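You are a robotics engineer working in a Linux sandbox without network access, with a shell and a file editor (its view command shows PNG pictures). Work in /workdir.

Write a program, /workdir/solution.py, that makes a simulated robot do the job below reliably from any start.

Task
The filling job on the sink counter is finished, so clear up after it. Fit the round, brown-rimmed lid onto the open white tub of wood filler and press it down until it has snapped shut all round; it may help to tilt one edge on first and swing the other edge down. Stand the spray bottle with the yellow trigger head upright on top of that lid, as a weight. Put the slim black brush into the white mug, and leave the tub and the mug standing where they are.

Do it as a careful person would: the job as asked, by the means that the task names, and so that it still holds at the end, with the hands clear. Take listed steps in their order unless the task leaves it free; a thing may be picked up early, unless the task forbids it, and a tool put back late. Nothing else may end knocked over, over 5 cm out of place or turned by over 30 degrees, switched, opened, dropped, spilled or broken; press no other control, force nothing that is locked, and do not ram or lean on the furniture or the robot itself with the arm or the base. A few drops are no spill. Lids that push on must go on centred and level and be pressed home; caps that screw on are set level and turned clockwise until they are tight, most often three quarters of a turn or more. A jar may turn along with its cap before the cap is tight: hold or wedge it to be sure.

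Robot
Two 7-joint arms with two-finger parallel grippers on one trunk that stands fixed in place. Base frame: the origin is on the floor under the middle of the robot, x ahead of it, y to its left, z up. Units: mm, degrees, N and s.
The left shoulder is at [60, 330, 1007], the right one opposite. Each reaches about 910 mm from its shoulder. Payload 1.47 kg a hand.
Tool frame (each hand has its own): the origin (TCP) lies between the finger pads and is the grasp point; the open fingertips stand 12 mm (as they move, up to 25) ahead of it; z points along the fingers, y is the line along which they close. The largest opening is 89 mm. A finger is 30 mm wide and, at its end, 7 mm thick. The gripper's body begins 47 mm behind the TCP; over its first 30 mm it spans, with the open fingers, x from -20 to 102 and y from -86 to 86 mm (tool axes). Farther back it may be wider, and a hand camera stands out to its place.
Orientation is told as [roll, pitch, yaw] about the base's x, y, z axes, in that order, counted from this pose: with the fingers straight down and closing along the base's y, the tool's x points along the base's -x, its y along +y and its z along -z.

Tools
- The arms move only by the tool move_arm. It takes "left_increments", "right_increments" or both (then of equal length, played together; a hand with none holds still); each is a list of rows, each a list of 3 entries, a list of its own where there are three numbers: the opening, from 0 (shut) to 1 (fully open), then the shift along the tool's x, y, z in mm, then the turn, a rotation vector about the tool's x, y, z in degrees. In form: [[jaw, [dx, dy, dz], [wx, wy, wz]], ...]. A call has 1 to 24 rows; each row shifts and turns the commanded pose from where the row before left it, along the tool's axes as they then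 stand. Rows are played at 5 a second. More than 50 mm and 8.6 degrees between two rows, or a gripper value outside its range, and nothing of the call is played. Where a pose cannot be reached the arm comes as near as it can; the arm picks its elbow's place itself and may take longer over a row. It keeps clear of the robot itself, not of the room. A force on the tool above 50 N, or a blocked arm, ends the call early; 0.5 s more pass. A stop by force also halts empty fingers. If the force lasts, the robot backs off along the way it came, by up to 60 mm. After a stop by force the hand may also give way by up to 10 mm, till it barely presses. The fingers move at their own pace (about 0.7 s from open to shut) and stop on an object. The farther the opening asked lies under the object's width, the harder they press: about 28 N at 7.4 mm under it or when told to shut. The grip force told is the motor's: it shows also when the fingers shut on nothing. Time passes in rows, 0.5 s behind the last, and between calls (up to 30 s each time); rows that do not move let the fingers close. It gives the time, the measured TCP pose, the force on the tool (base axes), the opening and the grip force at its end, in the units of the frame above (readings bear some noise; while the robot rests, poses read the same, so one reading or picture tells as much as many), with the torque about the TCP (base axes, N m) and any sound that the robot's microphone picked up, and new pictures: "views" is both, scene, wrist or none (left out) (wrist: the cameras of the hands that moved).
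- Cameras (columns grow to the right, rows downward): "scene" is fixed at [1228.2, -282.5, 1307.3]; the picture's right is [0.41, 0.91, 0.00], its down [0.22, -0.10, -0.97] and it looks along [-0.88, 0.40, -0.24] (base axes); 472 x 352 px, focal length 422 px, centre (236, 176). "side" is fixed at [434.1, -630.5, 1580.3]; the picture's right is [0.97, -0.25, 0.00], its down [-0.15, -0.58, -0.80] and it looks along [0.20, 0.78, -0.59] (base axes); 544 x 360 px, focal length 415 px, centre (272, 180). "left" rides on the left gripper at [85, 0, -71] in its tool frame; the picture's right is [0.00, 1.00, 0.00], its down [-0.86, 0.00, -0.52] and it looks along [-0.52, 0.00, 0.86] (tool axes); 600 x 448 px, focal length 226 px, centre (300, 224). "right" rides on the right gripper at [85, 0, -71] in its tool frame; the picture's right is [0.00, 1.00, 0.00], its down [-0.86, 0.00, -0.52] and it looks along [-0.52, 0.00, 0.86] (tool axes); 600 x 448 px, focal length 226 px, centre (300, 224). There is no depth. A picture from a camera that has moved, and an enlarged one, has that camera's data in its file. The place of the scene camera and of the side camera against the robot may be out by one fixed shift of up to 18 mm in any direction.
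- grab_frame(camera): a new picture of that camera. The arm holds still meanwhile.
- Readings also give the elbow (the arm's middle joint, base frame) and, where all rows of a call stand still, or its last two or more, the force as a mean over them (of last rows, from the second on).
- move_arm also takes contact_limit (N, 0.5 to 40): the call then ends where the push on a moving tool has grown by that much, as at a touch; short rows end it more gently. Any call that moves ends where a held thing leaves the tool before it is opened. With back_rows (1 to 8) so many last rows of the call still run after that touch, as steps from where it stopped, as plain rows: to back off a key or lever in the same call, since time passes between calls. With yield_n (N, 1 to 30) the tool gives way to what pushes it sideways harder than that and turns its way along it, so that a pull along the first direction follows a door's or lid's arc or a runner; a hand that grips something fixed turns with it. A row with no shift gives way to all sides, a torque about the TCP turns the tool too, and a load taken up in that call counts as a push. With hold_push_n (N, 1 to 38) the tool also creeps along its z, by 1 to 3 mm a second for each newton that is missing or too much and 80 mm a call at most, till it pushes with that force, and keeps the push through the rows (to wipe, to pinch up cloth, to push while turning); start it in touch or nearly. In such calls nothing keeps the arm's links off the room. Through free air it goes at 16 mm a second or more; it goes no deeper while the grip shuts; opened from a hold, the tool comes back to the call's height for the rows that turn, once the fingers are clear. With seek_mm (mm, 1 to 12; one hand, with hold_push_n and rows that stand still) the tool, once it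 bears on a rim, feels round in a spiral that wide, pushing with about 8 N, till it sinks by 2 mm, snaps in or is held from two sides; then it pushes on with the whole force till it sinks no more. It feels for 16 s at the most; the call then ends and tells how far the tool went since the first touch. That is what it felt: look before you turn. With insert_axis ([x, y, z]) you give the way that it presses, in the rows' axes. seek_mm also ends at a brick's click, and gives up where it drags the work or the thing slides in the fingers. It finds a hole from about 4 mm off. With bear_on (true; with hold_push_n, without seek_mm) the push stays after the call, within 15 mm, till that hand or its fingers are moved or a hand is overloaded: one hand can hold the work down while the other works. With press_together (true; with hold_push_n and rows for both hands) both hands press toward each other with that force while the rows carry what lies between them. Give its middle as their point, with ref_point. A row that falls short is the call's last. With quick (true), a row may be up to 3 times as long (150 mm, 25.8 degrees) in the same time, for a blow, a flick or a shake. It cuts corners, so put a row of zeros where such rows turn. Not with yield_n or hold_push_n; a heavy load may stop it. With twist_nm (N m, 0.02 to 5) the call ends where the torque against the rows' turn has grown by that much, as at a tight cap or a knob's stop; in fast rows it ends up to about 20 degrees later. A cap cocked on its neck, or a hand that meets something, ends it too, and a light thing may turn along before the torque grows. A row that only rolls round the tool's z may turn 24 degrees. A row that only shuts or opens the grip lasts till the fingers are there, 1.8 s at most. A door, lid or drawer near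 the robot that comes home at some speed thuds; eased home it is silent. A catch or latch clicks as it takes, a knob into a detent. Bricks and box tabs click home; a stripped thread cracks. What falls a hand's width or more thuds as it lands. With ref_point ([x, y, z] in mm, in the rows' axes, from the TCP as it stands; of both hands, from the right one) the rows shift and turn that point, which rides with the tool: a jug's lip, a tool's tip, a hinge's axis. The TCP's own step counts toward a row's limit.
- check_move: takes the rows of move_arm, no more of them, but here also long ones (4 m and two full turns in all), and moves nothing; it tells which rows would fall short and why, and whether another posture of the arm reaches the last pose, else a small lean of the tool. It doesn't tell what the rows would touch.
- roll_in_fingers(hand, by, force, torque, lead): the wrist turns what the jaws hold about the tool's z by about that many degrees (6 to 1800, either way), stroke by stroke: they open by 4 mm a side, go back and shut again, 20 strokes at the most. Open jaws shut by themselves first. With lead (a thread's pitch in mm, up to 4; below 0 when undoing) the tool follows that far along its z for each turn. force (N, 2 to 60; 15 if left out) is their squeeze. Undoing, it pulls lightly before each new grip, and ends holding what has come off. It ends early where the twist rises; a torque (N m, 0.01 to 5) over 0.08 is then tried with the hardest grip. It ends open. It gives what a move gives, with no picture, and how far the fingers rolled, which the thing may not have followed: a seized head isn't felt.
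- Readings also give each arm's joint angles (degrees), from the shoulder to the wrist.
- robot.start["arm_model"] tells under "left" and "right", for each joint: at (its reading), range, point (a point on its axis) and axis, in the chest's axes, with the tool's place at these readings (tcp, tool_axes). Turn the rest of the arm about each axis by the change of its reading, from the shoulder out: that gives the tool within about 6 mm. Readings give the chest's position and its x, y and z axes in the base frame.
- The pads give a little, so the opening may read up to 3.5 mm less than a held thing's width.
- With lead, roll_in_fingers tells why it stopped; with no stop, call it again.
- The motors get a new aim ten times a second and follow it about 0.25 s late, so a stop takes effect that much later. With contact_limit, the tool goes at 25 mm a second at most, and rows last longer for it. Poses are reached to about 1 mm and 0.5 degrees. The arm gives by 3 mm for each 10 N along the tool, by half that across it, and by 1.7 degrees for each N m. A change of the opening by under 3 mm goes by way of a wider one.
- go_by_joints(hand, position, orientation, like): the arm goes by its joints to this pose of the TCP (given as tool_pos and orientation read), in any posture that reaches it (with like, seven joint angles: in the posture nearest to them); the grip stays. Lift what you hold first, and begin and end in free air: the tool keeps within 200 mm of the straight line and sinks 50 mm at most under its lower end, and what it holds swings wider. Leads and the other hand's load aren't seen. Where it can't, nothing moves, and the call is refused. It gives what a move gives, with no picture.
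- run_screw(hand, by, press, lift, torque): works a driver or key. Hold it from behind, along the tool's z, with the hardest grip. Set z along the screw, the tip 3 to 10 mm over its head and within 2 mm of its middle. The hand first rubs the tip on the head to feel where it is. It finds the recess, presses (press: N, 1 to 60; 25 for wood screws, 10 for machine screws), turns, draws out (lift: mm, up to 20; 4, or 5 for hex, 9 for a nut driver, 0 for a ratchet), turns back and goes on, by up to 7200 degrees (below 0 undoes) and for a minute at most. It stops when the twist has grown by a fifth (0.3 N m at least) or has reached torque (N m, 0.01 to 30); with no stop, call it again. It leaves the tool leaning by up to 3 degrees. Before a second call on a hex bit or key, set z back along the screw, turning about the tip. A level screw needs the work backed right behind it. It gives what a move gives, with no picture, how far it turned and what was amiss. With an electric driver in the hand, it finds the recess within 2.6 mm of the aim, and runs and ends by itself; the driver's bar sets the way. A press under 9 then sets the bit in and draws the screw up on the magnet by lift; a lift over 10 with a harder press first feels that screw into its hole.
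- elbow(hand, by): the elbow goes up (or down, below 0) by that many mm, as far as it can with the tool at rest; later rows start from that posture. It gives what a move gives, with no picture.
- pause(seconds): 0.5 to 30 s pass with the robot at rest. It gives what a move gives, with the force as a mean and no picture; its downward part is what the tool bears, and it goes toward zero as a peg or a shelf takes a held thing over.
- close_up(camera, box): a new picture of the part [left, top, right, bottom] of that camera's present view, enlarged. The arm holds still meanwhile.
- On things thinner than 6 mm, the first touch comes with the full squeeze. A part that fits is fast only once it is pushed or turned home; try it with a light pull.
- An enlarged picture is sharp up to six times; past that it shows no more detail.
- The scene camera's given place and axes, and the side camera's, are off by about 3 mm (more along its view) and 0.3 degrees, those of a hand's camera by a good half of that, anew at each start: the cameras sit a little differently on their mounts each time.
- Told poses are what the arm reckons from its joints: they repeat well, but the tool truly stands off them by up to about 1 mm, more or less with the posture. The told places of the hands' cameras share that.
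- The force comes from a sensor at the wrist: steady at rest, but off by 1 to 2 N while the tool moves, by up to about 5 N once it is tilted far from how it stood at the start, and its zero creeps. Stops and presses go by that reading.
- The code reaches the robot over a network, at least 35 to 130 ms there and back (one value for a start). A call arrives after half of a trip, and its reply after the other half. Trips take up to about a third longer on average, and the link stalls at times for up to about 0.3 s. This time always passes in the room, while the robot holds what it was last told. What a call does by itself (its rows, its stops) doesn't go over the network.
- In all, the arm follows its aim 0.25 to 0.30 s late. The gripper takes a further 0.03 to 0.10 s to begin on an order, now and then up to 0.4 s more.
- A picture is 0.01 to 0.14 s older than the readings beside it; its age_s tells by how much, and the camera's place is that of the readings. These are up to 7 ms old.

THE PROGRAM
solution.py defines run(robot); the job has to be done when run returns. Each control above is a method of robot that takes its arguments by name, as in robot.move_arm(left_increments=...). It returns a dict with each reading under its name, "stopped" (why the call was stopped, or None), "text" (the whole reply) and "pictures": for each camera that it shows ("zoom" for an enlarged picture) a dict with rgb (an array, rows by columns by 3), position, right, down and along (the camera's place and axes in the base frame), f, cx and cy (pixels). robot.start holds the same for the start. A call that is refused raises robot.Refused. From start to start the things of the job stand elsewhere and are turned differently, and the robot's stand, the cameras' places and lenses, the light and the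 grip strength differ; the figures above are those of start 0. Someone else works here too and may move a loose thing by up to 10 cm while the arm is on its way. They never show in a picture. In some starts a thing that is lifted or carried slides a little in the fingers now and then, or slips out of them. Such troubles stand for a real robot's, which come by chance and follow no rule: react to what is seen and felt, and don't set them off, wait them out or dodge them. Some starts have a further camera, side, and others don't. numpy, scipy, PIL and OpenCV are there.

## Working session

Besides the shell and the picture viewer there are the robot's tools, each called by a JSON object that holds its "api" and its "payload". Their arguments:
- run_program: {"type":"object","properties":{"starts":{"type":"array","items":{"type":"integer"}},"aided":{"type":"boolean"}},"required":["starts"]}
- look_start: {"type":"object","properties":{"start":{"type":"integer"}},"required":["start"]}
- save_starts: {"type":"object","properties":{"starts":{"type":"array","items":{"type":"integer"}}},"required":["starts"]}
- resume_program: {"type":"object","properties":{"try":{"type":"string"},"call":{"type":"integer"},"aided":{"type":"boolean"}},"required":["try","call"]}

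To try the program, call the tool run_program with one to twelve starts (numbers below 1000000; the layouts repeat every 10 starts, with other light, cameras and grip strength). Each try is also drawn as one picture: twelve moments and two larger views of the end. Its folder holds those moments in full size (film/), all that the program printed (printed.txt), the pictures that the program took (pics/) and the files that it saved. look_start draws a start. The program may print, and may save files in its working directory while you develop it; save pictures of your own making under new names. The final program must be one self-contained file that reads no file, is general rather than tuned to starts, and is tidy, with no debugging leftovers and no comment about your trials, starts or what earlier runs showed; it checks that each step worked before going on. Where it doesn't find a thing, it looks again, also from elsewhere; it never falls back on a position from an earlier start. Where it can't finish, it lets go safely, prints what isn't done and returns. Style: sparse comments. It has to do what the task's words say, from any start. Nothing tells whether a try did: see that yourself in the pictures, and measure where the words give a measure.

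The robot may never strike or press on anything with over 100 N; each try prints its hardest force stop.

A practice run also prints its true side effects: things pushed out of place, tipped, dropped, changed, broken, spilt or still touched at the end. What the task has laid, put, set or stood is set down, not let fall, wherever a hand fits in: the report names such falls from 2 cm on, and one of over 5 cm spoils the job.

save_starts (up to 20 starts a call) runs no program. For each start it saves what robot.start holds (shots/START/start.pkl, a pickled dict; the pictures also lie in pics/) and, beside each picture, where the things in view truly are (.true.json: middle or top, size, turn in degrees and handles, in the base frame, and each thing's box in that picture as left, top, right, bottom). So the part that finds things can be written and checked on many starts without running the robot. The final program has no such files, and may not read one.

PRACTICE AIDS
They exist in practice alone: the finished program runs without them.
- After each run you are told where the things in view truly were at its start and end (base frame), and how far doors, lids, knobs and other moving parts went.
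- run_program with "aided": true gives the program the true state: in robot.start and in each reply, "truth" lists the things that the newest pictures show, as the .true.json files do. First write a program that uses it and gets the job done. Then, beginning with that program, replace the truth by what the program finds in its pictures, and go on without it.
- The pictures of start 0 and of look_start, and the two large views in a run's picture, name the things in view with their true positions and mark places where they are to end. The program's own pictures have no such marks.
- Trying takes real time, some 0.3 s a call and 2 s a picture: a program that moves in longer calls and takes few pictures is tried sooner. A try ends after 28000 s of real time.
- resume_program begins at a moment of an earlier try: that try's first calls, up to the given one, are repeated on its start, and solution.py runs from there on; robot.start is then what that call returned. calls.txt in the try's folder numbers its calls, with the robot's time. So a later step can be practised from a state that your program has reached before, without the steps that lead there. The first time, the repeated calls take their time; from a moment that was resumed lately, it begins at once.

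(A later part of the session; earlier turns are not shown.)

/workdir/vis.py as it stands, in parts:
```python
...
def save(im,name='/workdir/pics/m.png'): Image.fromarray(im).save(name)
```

```bash
cd /workdir && sed -n 421,700p solution.py
```

```text
def shut_outline(eye):
    """The lid on the tub, from the lid's foot."""
    drop = UP * (SHUT_H - LID_H)
    return lid_outline(eye) + [(points - drop, side - drop, *rest) for points, side, *rest in wall_outline(eye + drop)]


def mug_outline(eye):
    """The blue line of the rim, and the white body."""
    rim, foot = arc(eye, *MUG_RIM, 0, 345), arc(eye, *MUG_FOOT, -72, 72, 12)
    edges = [(rim, rim * [grow, grow, 1], "blue", 1.7) for grow in (0.9, 1.1)]
    return edges + [(foot, foot + UP, "light", 0)] + flanks(eye, MUG_FOOT[0] + 0.5, 8, 58, "light", 7)


def handle_outline(eye):
    """The mug's handle, which points along x."""
    out = np.array([turn([0, 1, 0], angle)[:, 0] for angle in range(-70, 71, 14)])
    bow, across = [48, 0, 46] + out * 23, unit(np.cross(eye, np.cross(out, [0, 1, 0])))
    return [(bow, bow + across * side, "light", 4.0) for side in (1, -1)]


def bottle_outline(eye):
    """The yellow head, whose trigger points along x, the black collar under it, and the pale body's upper part."""
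    corners = np.array([[x, y, h] for x, h in HEAD for y in (-11, 11)])
    ray = unit(UP * 270 - eye)
    plane = tool_axes(ray, UP + [0.01, 0, 0])[:, :2]
    flat = (corners - eye) @ plane / ((corners - eye) @ ray)[:, None]
    hull = corners[cv2.convexHull(flat.astype(np.float32), returnPoints=False)[:, 0]]
    edges = [(np.linspace(a, b, 2 + round(length((b - a) @ plane) / 7) + 1)[1:-1], UP * 270, "yellow", 0)
             for a, b in zip(hull, np.roll(hull, 1, 0)) if length((b - a) @ plane) > 11]
    radius, low, high = COLLAR
    foot = arc(eye, radius, low, -60, 60, 20)
    edges += [(foot, foot + UP, "dark", 0)] + flanks(eye, radius, low + 3, high - 3, "dark", 4)
    return edges + flanks(eye, BOTTLE_R, 112, 145, "light", 5)


def brush_outline(eye, bristles=(0, -1, 0)):
    """The brush lies along x with its head forward; where the bristles point down, they prop the head up."""
    end, neck, edges = BRUSH_L / 2, BRUSH_L / 2 - BRUSH_HEAD, []
    along = unit(at((end, 0), PROP * (bristles[2] < 0)))
    across = unit(np.cross(eye, along))
    tuft = across @ bristles * BRISTLES
    across, tuft = across * math.copysign(1, tuft), abs(tuft) * (abs(tuft) > 7)
    for side, last in ((-1, end - 4), (1, neck - 8 if tuft else end - 4)):
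        shaft = np.linspace(5 - end, last, round((last + end) / 9))[:, None] * along
        edges.append((shaft, shaft - across * side, "dark", BRUSH_R - 0.3))
    ends = [(-end, 0, 1), (end, 0, -1)]
    if tuft:
        tips = np.linspace(neck + 5, end - 5, 5)[:, None] * along + np.multiply(bristles, BRISTLES)
        edges.append((tips, tips - across, "dark", 1.0))
        ends += [(end, 0.55, -1), (neck, 0.65, 1)]
    for x, out, inward in ends:
        points = x * along + np.multiply(bristles, out * BRISTLES) + np.linspace(-2, 2, 3)[:, None] * across
        edges.append((points, points + along * inward, "dark", 3 * abs(unit(eye)[0])))
    return edges


def shaft_outline(eye, first, last):
    """A stretch of the brush's shaft, which runs along x."""
    shaft = np.linspace([first, 0, 0], [last, 0, 0], round((last - first) / 6))
    return [(shaft, shaft + unit(np.cross(eye, [side, 0, 0])), "dark", BRUSH_R - 0.3) for side in (1, -1)]


class Probes:
    """Points on an outline in one view, with the way across it in the picture."""

    def __init__(self, view, outline, pose):
        self.view, (origin, axes) = view, pose
        local, normals, self.tints, offsets = [], [], [], []
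        for points, side, tint, offset in outline((view.eye - origin) @ axes):
            pixels = view.pixels(origin + points @ axes.T)
            normal = np.gradient(pixels, axis=0)[:, ::-1] * [1, -1]
            normal /= np.linalg.norm(normal, axis=1, keepdims=True) + 1e-9
            normal *= np.sign(np.sum(normal * (view.pixels(origin + side @ axes.T) - pixels), 1))[:, None]
            local, normals = local + [points], normals + [normal]
            self.tints, offsets = self.tints + [tint] * len(points), offsets + [offset] * len(points)
        self.local, self.normals, self.offsets = np.vstack(local), np.vstack(normals), np.array(offsets, float)
        self.points = origin + self.local @ axes.T
        middle = self.points.mean(0)
        self.scale, self.range = view.scale(middle), length(middle - view.eye)
        self.noise = np.hypot(0.6, np.array([ROUGHNESS.get(tint, 0.4) for tint in self.tints]) * self.scale)

    def read(self, pixels, blur):
        """At rows of pixels, one for each probe: the step across the outline, the whole step, and whether in view."""
        blur, found = min(max(0.8, 1.25 ** round(math.log(blur, 1.25))), 18), np.empty(pixels.shape, np.float32)
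        for tint in set(self.tints):
            chosen = np.array(self.tints) == tint
            found[:, chosen] = look_up(self.view.steps(tint, blur), pixels[:, chosen])
        across = found[..., 0] * self.normals[:, 0] + found[..., 1] * self.normals[:, 1]
        return across, np.sqrt(found[..., 0] ** 2 + found[..., 1] ** 2), look_up(self.view.nearest, pixels) > self.range

    def place(self, points, blur):
        """Where the edges show at this blur; those of a thin line spread with it."""
        spread = np.where(self.offsets > 1.5, np.maximum(self.offsets * self.scale, 1.1 * blur), self.offsets * self.scale)
        return self.view.pixels(points) - self.normals * spread[:, None]

    def score(self, shifts, cell):
        """For each shift of the thing, how well the probes agree in sum, and how many are in view."""
        blur = max(0.8, 0.55 * cell * self.scale)
        across, whole, seen = self.read(self.place(shifts[:, None] + self.points, blur), blur)
        agree = across * np.abs(across) / ((whole + 0.1) * (whole + 1e-3))
        return (agree * seen).sum(1) / len(self.local), seen.mean(1)

    def measure(self, reach):
        """How many pixels off each probe the nearest fitting edge is, how clear it is, and which are in view."""
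        reach = max(reach * self.scale, 2.5 * self.noise.max(), 2.0)
        blur, steps = max(0.8, min(reach / 4, 0.5 * self.scale + reach / 10)), np.linspace(-reach, reach, 21)
        across, whole, seen = self.read(self.place(self.points, blur) + steps[:, None, None] * self.normals, blur)
        worth = np.maximum(across, 0) ** 3 / (whole ** 2 + 1e-6) * (1 - 0.6 * (steps[:, None] / reach) ** 2)
        best, each = worth[1:-1].argmax(0) + 1, np.arange(len(self.local))
        before, peak, after = (across[best + k, each] for k in (-1, 0, 1))
        bend = np.minimum(before + after - 2 * peak, -1e-6)
        off = steps[best] + np.clip((before - after) / (2 * bend), -1.5, 1.5) * (steps[1] - steps[0])
        clear = np.clip(worth[best, each] / 0.15 - 0.2, 0, 1) * (peak > 0.9 * np.maximum(before, after))
        return off, clear * seen.all(0), seen.all(0)


def search(views, outline, middle, reach, turns=(0,), cell=4.0, weigh=None):
    """The likeliest places on the level plane round middle: (score, place, turn, each view's shift), best first."""
    tile = 33
    count = max(1, round(2 * reach / cell / tile))
    tile = math.ceil(2 * reach / cell / count)
    steps = (np.arange(count * tile) - (count * tile - 1) / 2) * cell
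    places = middle + np.stack([*np.meshgrid(steps, steps, indexing="ij"), np.zeros((len(steps),) * 2)], -1)
    weights = weigh(places) if weigh else np.ones(places.shape[:2])
    wanted = weights > 0
    sums, seen = np.zeros((2, len(views), len(turns)) + places.shape[:2], np.float32)
    rise = UP * np.vstack([edge[0] for edge in outline(at((400, 0), 400))])[:, 2].mean()
    tiles = [np.s_[i:i + tile, j:j + tile] for i, j in itertools.product(range(0, len(steps), tile), repeat=2)]
    for (v, view), part, (t, degrees) in itertools.product(enumerate(views), tiles, enumerate(turns)):
        centre = places[part].mean((0, 1))
        border = view.size / 2 + (tile * cell + 100) * view.scale(centre + rise)
        if wanted[part].any() and np.all(np.abs(view.pixels(centre + rise) - view.size / 2) < border):
            probes = Probes(view, outline, (centre, turn(UP, degrees)))
            sums[v, t][part][wanted[part]], seen[v, t][part][wanted[part]] = probes.score(places[part][wanted[part]] - centre, cell)
    slack = [round(1.5 * view.doubt / cell + 0.2) for view in views]
    merit = sums - 0.2 * seen
    total = sum(ndimage.maximum_filter(merit[v], (1, 2 * k + 1, 2 * k + 1)) * 0.8 + merit[v] * 0.2 for v, k in enumerate(slack))
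    total = np.where(wanted, total * weights, -9)
    peaks = []
    for _ in range(3):
        t, i, j = np.unravel_index(total.argmax(), total.shape)
        if total[t, i, j] <= 0:
            break
        shifts = []
        for v, k in enumerate(slack):
            part = np.s_[max(i - k, 0):i + k + 1, max(j - k, 0):j + k + 1]
            near = places[part].reshape(-1, 3) - places[i, j]
            shifts.append(near[(merit[v, t][part].ravel() - 0.002 * np.linalg.norm(near, axis=1)).argmax()])
        peaks.append((total[t, i, j], places[i, j], turns[t], np.array(shifts)))
        total[:, np.linalg.norm(places - places[i, j], axis=2) < 25] = -9
    return peaks


def fit(views, parts, start, doubts, shifts, reaches=(6, 4, 2.5, 1.5, 1.5)):
    """Fit outlines to the edges in all views at once, each view with a shift of its own.

    parts(x) gives the outlines with their poses. Gives x, the shifts, and for each view and outline the shares of the
    probes that are in view and that lie on an edge.
    """
    n = len(start)
    x = np.concatenate([start, np.ravel(shifts)]).astype(float)
    prior = np.concatenate([start, np.zeros(3 * len(views))])
    stiffness = np.concatenate([doubts, np.repeat([view.doubt for view in views], 3)]) ** -2.0
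    for reach in reaches:
        normal, pull, shares = np.diag(stiffness), stiffness * (prior - x), []
        nudged = [parts(x[:n] + 0.01 * step) for step in np.eye(n)]
        for v, view in enumerate(views):
            own = slice(n + 3 * v, n + 3 * v + 3)
            for k, (outline, (origin, axes)) in enumerate(parts(x[:n])):
                probes = Probes(view, outline, (origin + x[own], axes))
                off, clear, seen = probes.measure(reach)
                base = view.pixels(probes.points)
                slope = np.stack([np.sum((view.pixels(probes.points + step * 0.01) - base) * probes.normals, 1) / 0.01
                                  for step in np.eye(3)], 1)
                rows = np.zeros((len(off), len(x)))
                rows[:, own] = slope
                for i, moved in enumerate(nudged):
                    motion = moved[k][1][0] - origin + probes.local @ (moved[k][1][1] - axes).T
                    rows[:, i] = np.sum(slope * motion, 1) / 0.01
                noise = probes.noise
                weight = clear / (noise ** 2 * (1 + (off / np.maximum(1.4 * noise, 0.4 * reach * probes.scale)) ** 2)) * 25 / len(off)
                normal += rows.T @ (rows * weight[:, None])
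                pull += rows.T @ (weight * off)
                shares.append((seen.mean(), np.mean(clear * (np.abs(off) < 1.7 * noise))))
        x += np.linalg.solve(normal, pull)
    return x[:n], x[n:].reshape(-1, 3), np.reshape(shares, (len(views), -1, 2))


def counter_lines():
    """Points on the edges of the counter and the sink, and the way across in which they get lighter, times a weight."""
    u, v, wall = Counter.SINK_U, Counter.SINK_V, Counter.WALL_V
    lines = [(Counter.EDGE * 10, Counter.EDGE * (Counter.EDGE_LENGTH - 10), Counter.INWARD, 1.0)]
    lines += [(at((where, 50), 0), at((where, last), 0), heading(0), weight)
              for where, last, weight in ((u - 4, 560, -0.5), (u + 4, 560, 0.8), (u + 23, 400, -0.5))]
    lines += [(at((first, where), 0), at((last, where), 0), heading(90), weight) for where, first, last, weight
              in ((4, 20, 400, 0.5), (v + 2, 110, 400, 0.5), (v + 22, 110, 400, -0.5), (wall - 24, -330, 60, -0.4),
                  (wall + 1, -330, 60, 0.4))]
    points, normals = [], []
    for a, b, normal, weight in lines:
        n = round(length(b - a) / 12)
        points.append(np.linspace(a, b, n))
        normals.append(np.tile(normal * weight, (n, 1)))
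    return np.vstack(points)[:, :2], np.vstack(normals)[:, :2]


def slope_map(views, middle, reach, cell, blur):
    """Mean over the views of the clipped brightness slope on the plane."""
    total, count = 0.0, 0.5
    for view in views:
        brightness, seen = view.plan(middle, reach, cell)
        slope = np.dstack(np.gradient(cv2.GaussianBlur(brightness, (0, 0), blur / cell))) * blur / cell
        slope /= np.linalg.norm(slope, axis=2, keepdims=True) + 0.06
        seen = cv2.erode(seen.astype(np.float32), np.ones((7, 7)))[..., None]
        total, count = total + slope * seen, count + seen
    return total / np.sqrt(count)


def find_counter(views, middle, things):
    """Search for the counter's edges in the plane through middle, such that it bears the things."""
    points, normals = counter_lines()
    cell, reach = 5.0, 900.0
    slopes = slope_map(views, middle, reach, cell, 5.0)
    n, span = round(reach / cell), 130
    steps = np.arange(-span, span + 1) * cell
    corners = middle + np.stack([*np.meshgrid(steps, steps, indexing="ij"), np.zeros((len(steps),) * 2)], -1)
    slopes = np.pad(slopes, ((span, span), (span, span), (0, 0))).astype(np.float32)
    best = (-np.inf, None)
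    for degrees in np.arange(-180, 180, 1.0):
        probe = Counter(np.zeros(3), degrees)
        allowed = probe.inset(-corners) < -150
        if not allowed.any():
            continue
        for thing in things:
            allowed &= probe.margin(thing - corners) > -10
        if not allowed.any():
            continue
        rows, columns = np.nonzero(allowed)
        spin = probe.axes[:2, :2]
        shifts = np.round(points @ spin.T / cell).astype(int) + n
        found = slopes[rows[:, None] + shifts[:, 0], columns[:, None] + shifts[:, 1]]
        scores = np.einsum("ijk,jk->i", found, normals @ spin.T)
        i = scores.argmax()
        if scores[i] > best[0]:
            best = (scores[i], Counter(corners[rows[i], columns[i]], degrees))
    return best[1]


def fit_counter(views, counter):
    """Refine the counter's place on sharper edges."""
    points, normals = counter_lines()
    middle, reach, cell = counter.corner + counter.axes @ [0, 280, 0], 520.0, 1.5
    pivot = np.array([-80.0, 200.0])
    for blur, span in ((4.0, 8.0), (2.0, 3.0)):
        slopes = slope_map(views, middle, reach, cell, blur)

        def moved(x):
            spin = turn(UP, counter.degrees + x[2] / 5)
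            return Counter(counter.corner + (counter.axes - spin) @ at(pivot, 0) + at(x, 0), counter.degrees + x[2] / 5)

        def misfit(x):
            trial = moved(x)
            spin = trial.axes[:2, :2]
            index = ((points @ spin.T + (trial.corner - middle)[:2]) / cell + round(reach / cell)).T
            found = np.stack([ndimage.map_coordinates(slopes[..., k], index, order=1) for k in (0, 1)], 1)
            return -np.sum(found * (normals @ spin.T)) / len(points)

        start = min(itertools.product(np.linspace(-span, span, 5), repeat=3), key=lambda x: misfit(np.array(x)))
        simplex = np.array(start) + np.vstack([np.zeros(3), np.eye(3) * 1.5])
        found = optimize.minimize(misfit, start, method="Nelder-Mead", options={"initial_simplex": simplex, "xatol": 0.1})
        counter = moved(found.x)
    return counter


# ---------------------------------------------------------------- motion

class Stop:
    """A pose on a way, with the opening, the load and the things it may touch on the way to it."""

    def __init__(self, pos, rot, opening, touch=(), load=None):
```

```bash
cd /workdir && cat src/f_eyes.py | grep -v '#dbg'
```

```text
# ---------------------------------------------------------------- finding things

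# The ways that each thing can rest: its outline then, and its height over the counter.
RESTS = {"lid": [(lid_outline, 0), (rim_outline, 0), (shut_outline, SHUT_H - LID_H)],
         "tub": [(tub_outline, 0)], "mug": [(mug_outline, 0)], "bottle": [(bottle_outline, 0), (bottle_outline, SHUT_H)],
         "brush": [(functools.partial(brush_outline, bristles=(0, y, z)), BRUSH_R + PROP * (z < 0))
                   for y, z in ((-1, 0), (1, 0), (0, -1))]}
TURNS = {"bottle": range(0, 360, 30), "brush": range(0, 360, 6)}
EXTENTS = {"lid": (LID_R, -10, 20), "tub": (TUB_R, 0, TUB_H), "mug": (MUG_R, 40, MUG_H + 10),
           "bottle": (45, 125, BOTTLE_H + 10), "brush": (BRUSH_L / 2, -5, 5)}
LIKELY, SURE, PLAIN = 0.3, 0.55, 1.6  # merits from which a sight counts, needs no wider search, and has no rival


def merit_of(shares):
    """How well an outline fits, from its shares in each view."""
    each = shares[:, 1] - 0.3 * shares[:, 0]
    return float(np.sum(np.where(each > 0, each, each / 2)))


class Sight:
    """An outline fitted to the views, from a peak of the search."""

    upturned, low_side = False, None

    def __init__(self, views, outline, peak, height_doubt=0.01):
        _, place, degrees, shifts = peak
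        x, self.shifts, shares = fit(views, lambda x: [(outline, (x[:3], turn(UP, x[3])))], [*place, degrees],
                                     [30, 30, height_doubt, 20], shifts)
        self.views, self.foot, self.degrees, self.shares = views, x[:3], x[3], shares[:, 0]
        self.upturned, self.base = outline is rim_outline, self.foot
        self.merit = merit_of(self.shares) * (0.6 if self.upturned else 1)  # the rim alone fits either way up


class AskewSight(Sight):
    """The lid lying loose on the tub (its base), with a tilt and a place of its own."""

    def __init__(self, views, peak, tub):
        def parts(x):
            axes = Rotation.from_rotvec([-x[4], x[3], 0], degrees=True).as_matrix()
            return [(lid_outline, (x[:3], axes)), (wall_outline, (at(x[5:], tub[2]), np.eye(3)))]

        x, self.shifts, shares = fit(views, parts, [*peak[1], 0, 0, *tub[:2]], [30, 30, 3, 5, 5, 15, 15], peak[3],
                                     (9, 6, 4, 2.5, 1.5, 1.5))
        self.views, self.foot, self.base, self.shares = views, x[:3], at(x[5:], tub[2]), shares.mean(1)
        self.low_side = unit(at(x[3:5], 1e-6))
        self.merit = merit_of(self.shares) * 0.8 * (length(x[3:5]) > 2.5)


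def best_sight(sights):
    return max(sights, key=lambda sight: sight.merit, default=None)


def pose_scores(views, outline, poses):
    """How well the outline shows at each pose."""
    nudges, scores = box_points((-1, -1, -1), (1, 1, 1), 1), np.zeros(len(poses))
    for view, (i, pose) in itertools.product(views, enumerate(poses)):
        agree, seen = Probes(view, outline, pose).score(nudges * view.doubt, 4)
        scores[i] += (agree - 0.2 * seen).max()
    return scores


class Eyes:
    """Takes the pictures and keeps the room's things where they are seen."""

    def __init__(self, robot, room, arms):
        self.robot, self.room = robot, room
        self.arms = {arm.hand: arm for arm in arms}
        self.first = robot.start["pictures"]
        self.mounts, self.offsets = {}, {}
        room.cameras = [np.array(picture["position"]) for camera, picture in self.first.items() if camera not in HANDS]
        for hand, arm in self.arms.items():
            picture = self.first[hand]
            axes = np.array([picture["right"], picture["down"], picture["along"]])
            self.mounts[hand] = ((picture["position"] - arm.pos) @ arm.rot, axes @ arm.rot)
        self.overview = [self.view(camera, picture) for camera, picture in self.first.items()]

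    def view(self, camera, picture, skip=()):
        view = View(picture, camera, 2.0 if camera in self.arms else 4.0 if camera in self.offsets else 10.0)
        view.offset = self.offsets.get(camera, 0)
        view.eye = view.eye - view.offset
        view.hide([solid for arm in self.arms.values() for solid in arm.solids()] + self.room.solids(skip))
        return view

    def lens(self, camera):
        """The camera as it stands now, with its first picture."""
        picture = dict(self.first[camera])
        if camera in self.arms:
            arm, (place, axes) = self.arms[camera], self.mounts[camera]
            picture["position"] = arm.pos + arm.rot @ place
            picture["right"], picture["down"], picture["along"] = axes @ arm.rot.T
        return picture

    def look(self, points, skip):
        """New views, enlarged on the points, from the cameras that show some of them."""
        views = []
        for camera in self.first:
            view = self.view(camera, self.lens(camera), skip)
            if view.shown(points) < 0.1:
                continue
            pixels = view.pixels(points)
            pixels = np.clip(pixels[pixels[:, 0] > -1e4], 0, view.size)
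            low, high = pixels.min(0), pixels.max(0)
            half = view.size / 2 * np.clip(((high - low) / view.size).max(), 1 / 5, 1)
            middle = np.clip((low + high) / 2, half, view.size - half)
            box = np.round(np.concatenate([middle - half, middle + half])).astype(int).tolist()
            views.append(self.view(camera, self.robot.close_up(camera=camera, box=box)["pictures"]["zoom"], skip))
        return views

    def look_at(self, name, middle, reach):
        radius, low, high = EXTENTS[name]
        points = [ring(middle + UP * h, (radius + reach) * share) for h in (low, high) for share in (0.3, 0.65, 1)]
        return self.look(np.vstack(points), (name, "tub") if name == "lid" else (name,))

    def spot(self, name, views, middle, reach):
        """The best sight of the thing within reach of middle, in any way that it can rest."""
        def trust(places):  # the dark seams look much like the brush
            return np.where((name == "brush") & (counter.seam_distance(places) < 28), 0.4, 1.0)

        counter, sights = self.room.counter, []
        for outline, height in RESTS[name]:
            if (reach > 50 or abs(counter.top + height - middle[2]) < 20) and all(sight.merit < PLAIN for sight in sights):
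                peaks = search(views, outline, at(middle, counter.top + height), reach, TURNS.get(name, (0,)), 4.0,
                               lambda places: trust(places) * (counter.margin(places) > (-25 if name == "lid" else 10)))
                for sight in (Sight(views, outline, peak) for peak in peaks if peak[0] > peaks[0][0] / 2):
                    sight.merit *= trust(sight.foot)
                    sights.append(sight)
        tub = self.room.things["tub"]
        if name == "lid" and length(tub + UP * TUB_H - middle) < reach + 45 and all(sight.merit < 1 for sight in sights):
            sights += [AskewSight(views, peak, tub) for peak in search(views, lid_outline, tub + UP * (TUB_H - 2), 32)[:1]]
        return best_sight(sights)

    def note(self, name, sight):
        if name == "mug" and length(sight.foot - self.room.things["mug"]) > 12:
            self.room.handle = None
        self.room.things[name] = sight.foot
        if name == "brush":
            self.room.brush_axis = unit(heading(sight.degrees) * BRUSH_L / 2 + UP * (sight.foot[2] - self.room.counter.top - BRUSH_R))
        if name == "bottle":
            self.room.trigger = heading(sight.degrees)
        if name == "lid":
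            self.room.upturned, self.room.low_side = sight.upturned, sight.low_side
            if sight.foot[2] > self.room.counter.top + TUB_H / 2:
                self.room.things["tub"] = at(sight.base, self.room.counter.top)

    def calibrate(self, sight):
        """Learn how far off the fixed cameras stand from a thing that a hand's camera has seen too."""
        good = {view.camera: view.offset + shift for view, shift, share in zip(sight.views, sight.shifts, sight.shares)
                if share[1] > 0.6}
        if good.keys() & self.arms.keys():
            self.offsets.update({camera: offset for camera, offset in good.items() if camera not in self.arms})

    def find(self, name, everywhere=False):
        """Look for the thing where it was, then round that place; tells whether it was found."""
        counter, last = self.room.counter, self.room.things.get(name)
        sight = None if last is None else self.spot(name, self.look_at(name, last, 25), last, 16)
        if not sight or sight.merit < SURE or length(sight.foot - last) > 7:
            middle, reach = (counter.corner + counter.axes @ [-130, 290, 0], 380) if everywhere or last is None else (last, 130)
            sight = self.spot(name, self.look_at(name, middle, reach), middle, reach) or sight
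            if not sight or sight.merit < LIKELY / 2:
                return False
            sight = self.spot(name, self.look_at(name, sight.foot, 25), sight.foot, 16)
        if not sight or sight.merit < LIKELY:
            return False
        self.note(name, sight)
        self.calibrate(sight)
        return True

    def look_over(self):
        """Bring the places of the standing things up to date."""
        for name in ("tub", "mug", "bottle"):
            self.find(name)
        if self.room.handle is None:
            self.find_handle()

    def gather(self, cameras):
        """Add whole pictures to the overview."""
        self.overview += [self.view(camera, self.robot.grab_frame(camera=camera)["pictures"][camera]) for camera in cameras]

    def survey(self):
        """Find the counter and what stands on it in the overview; tells whether that worked."""
        def in_reach(places):
            return (places[..., 0] > -100) & (np.abs(np.hypot(places[..., 0], places[..., 1]) - 650) < 350)

        views = self.overview
        peaks = [peak for z in range(800, 1100, 30) for peak in search(views, lid_outline, at((200, 0), z), 850, (0,), 8, in_reach)]
        if not peaks:
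            return False
        sights = {"lid": Sight(views, lid_outline, max(peaks, key=lambda peak: peak[0]), 30)}
        for name in ("tub", "mug", "bottle"):
            outline = RESTS[name][0][0]
            peaks = search(views, outline, sights["lid"].foot, 650, TURNS.get(name, (0,))[::2], 6, in_reach)
            sights[name] = best_sight(Sight(views, outline, peak) for peak in peaks)
        if not all(sight and sight.merit > SURE for sight in sights.values()):
            return False
        self.room.things.update({name: sight.foot for name, sight in sights.items()})
        self.calibrate(sights["lid"])
        for view in views:
            view.hide(self.room.solids(()))
            view.eye = view.eye - self.offsets.get(view.camera, 0)
        self.room.counter = find_counter(views, sights["lid"].foot, list(self.room.things.values()))
        return True

    def place_counter(self):
        self.room.counter = fit_counter(self.overview, self.room.counter)

    def find_handle(self):
        """Note the way that the mug's handle points, if one way stands out."""
        mug, bearings = self.room.things["mug"], np.arange(0, 360, 10)
        views = self.look(np.vstack([ring(mug + UP * h, 85) for h in (0, MUG_H)]), ())
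        scores = pose_scores(views, handle_outline, [(mug, turn(UP, bearing)) for bearing in bearings])
        if scores.max() > np.roll(scores, -scores.argmax())[3:-2].max() + 0.2:
            self.room.handle = heading(bearings[scores.argmax()])

    def held_lid(self, arm):
        """See how the held lid hangs (middle and droop, as for hooked_pose); tells whether the tub is seen under it."""
        ahead, tub, load = arm.rot[:, 2], self.room.things["tub"], arm.load
        level = tool_axes(np.cross(ahead, np.cross(UP, ahead)), ahead)

        def lid(x):
            axes = turn(level[:, 1], x[3]) @ level
            return [(lid_outline, (arm.pos + arm.rot @ x[:3] - ahead * LID_R + axes @ [LID_R, 0, -LID_H / 2], axes))]

        def both(x):
            return lid(x) + [(tub_outline, (at(x[4:], tub[2]), np.eye(3)))]

        rim = ring(arm.pos + arm.rot @ PINCH, LID_R + 12)
        views = self.look(np.vstack([rim + UP * 12, rim - UP * 80, ring(tub, TUB_R + 12)]), ("lid", "tub"))
        doubts, reaches = [3, 1.5, 4, 8, 15, 15], (9, 6, 4, 2.5, 1.5, 1.5)
        fits = [fit(views, lid, [*PINCH, droop], doubts[:4], np.zeros((len(views), 3)), reaches) for droop in range(0, 105, 8)]
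        x, shifts, shares = max(fits, key=lambda found: merit_of(found[2][:, 0]))
        if merit_of(shares[:, 0]) < LIKELY / 2:  # glare may wash out the label
            raise Failed("the lid is not seen in the fingers")
        load.middle, load.droop = x[:3], x[3]
        for peak in search(views, tub_outline, tub, 24)[:1]:
            x, _, shares = fit(views, both, [*PINCH, load.droop, *peak[1][:2]], doubts, shifts, reaches[1:])
            if min(2 * merit_of(shares[:, 0]), merit_of(shares[:, 1])) > LIKELY:
                load.middle, load.droop, self.room.things["tub"] = x[:3], x[3], at(x[4:], tub[2])
                return True
        return False

    def held_brush(self, arm):
        """See how far the brush has swung between the fingers; gives that angle and turns the load by it."""
        points = arm.load.points
        axis = unit(points[0] - points[-1])
        pivot = points[0] + axis * (([0, 0, tip_reach(arm.opening) - 5] - points[0]) @ axis)
        swings = np.array([swing for swing in range(-90, 91, 3) if swing == 0 or (turn([0, 1, 0], swing) @ axis)[2] > -0.35])
        tips = np.array([turn([0, 1, 0], swing) @ (points[0] - pivot) for swing in swings])
        lines = arm.pos + (pivot + tips[:, None] * np.linspace(0.25, 1.2, 20)[:, None]) @ arm.rot.T
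        shaft, end, beyond = lines[:, :15], lines[:, 11:15], lines[:, 16:]
        views = [view for view in self.look(np.vstack(lines[:, ::3]), ("brush",)) if view.camera != arm.hand]
        poses = [(arm.pos + arm.rot @ pivot, arm.rot @ tool_axes([0, 1, 0], tip)) for tip in tips]
        scores = -np.minimum(0.02 * np.abs(swings), 0.15 + 0.003 * np.abs(swings))
        for view in views:
            edges = pose_scores([view], lambda eye: shaft_outline(eye, 10, length(tips[0]) - 8), poses)
            support = edges + 0.5 * view.dark_share(shaft) + 0.4 * view.dark_share(end)
            scores += support - 0.6 * np.maximum(support, 0.5) * view.dark_share(beyond)  # the brush does not run on
        swing = swings[scores.argmax()] if scores.max() > 0.45 else 0
        arm.load.points = pivot + (points - pivot) @ turn([0, 1, 0], swing).T
        return abs(swing)

    def brush_in_mug(self):
        """Whether the brush is seen leaning on the mug's rim from inside: plainly by one camera, or fairly by two."""
        rim = self.room.things["mug"] + UP * MUG_H
        views = self.look(np.vstack([ring(rim + UP * h, r) for h in (-20, 50) for r in (20, 80)]), ("mug", "brush"))
        axes = np.array([turn(UP, bearing) @ turn([0, 1, 0], -slope)[:, 0]
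                         for bearing, slope in itertools.product(range(0, 360, 5), (40, 48, 56, 64))])
        lines = (rim + unit(axes * [1, 1, 0]) * 36)[:, None] + axes[:, None] * np.linspace(-14, 32, 9)[:, None]
        shares = [np.zeros(len(axes))] * 2
        for view in views:
            side_on = np.linalg.norm(np.cross(axes, unit(rim - view.eye)), axis=1)
            shares.append(view.dark_share(lines) * np.clip((side_on - 0.35) / 0.3, 0, 1))
        second, best = np.sort(shares, 0)[-2:].max(1)
        return best > 0.85 or second > 0.52
```

```bash
cd /workdir && python - <<'P'
from PIL import Image
import glob
ims=[]
for s in range(220,230):
    im=Image.open(f'runs/092_start{s}/film.png').convert('RGB')
    ims.append(im.crop((960,400,1280,600)).resize((480,300),Image.LANCZOS))
W=Image.new('RGB',(480*4,300*3))
for i,im in enumerate(ims): W.paste(im,((i%4)*480,(i//4)*300))
W.save('ends_092.png')
P
ls runs/092_start221/film | head -20
```

```text
00_0s.png
01_46s.png
02_76s.png
03_100s.png
04_119s.png
05_143s.png
06_171s.png
07_202s.png
08_243s.png
09_300s.png
10_353s.png
11_404s.png
```

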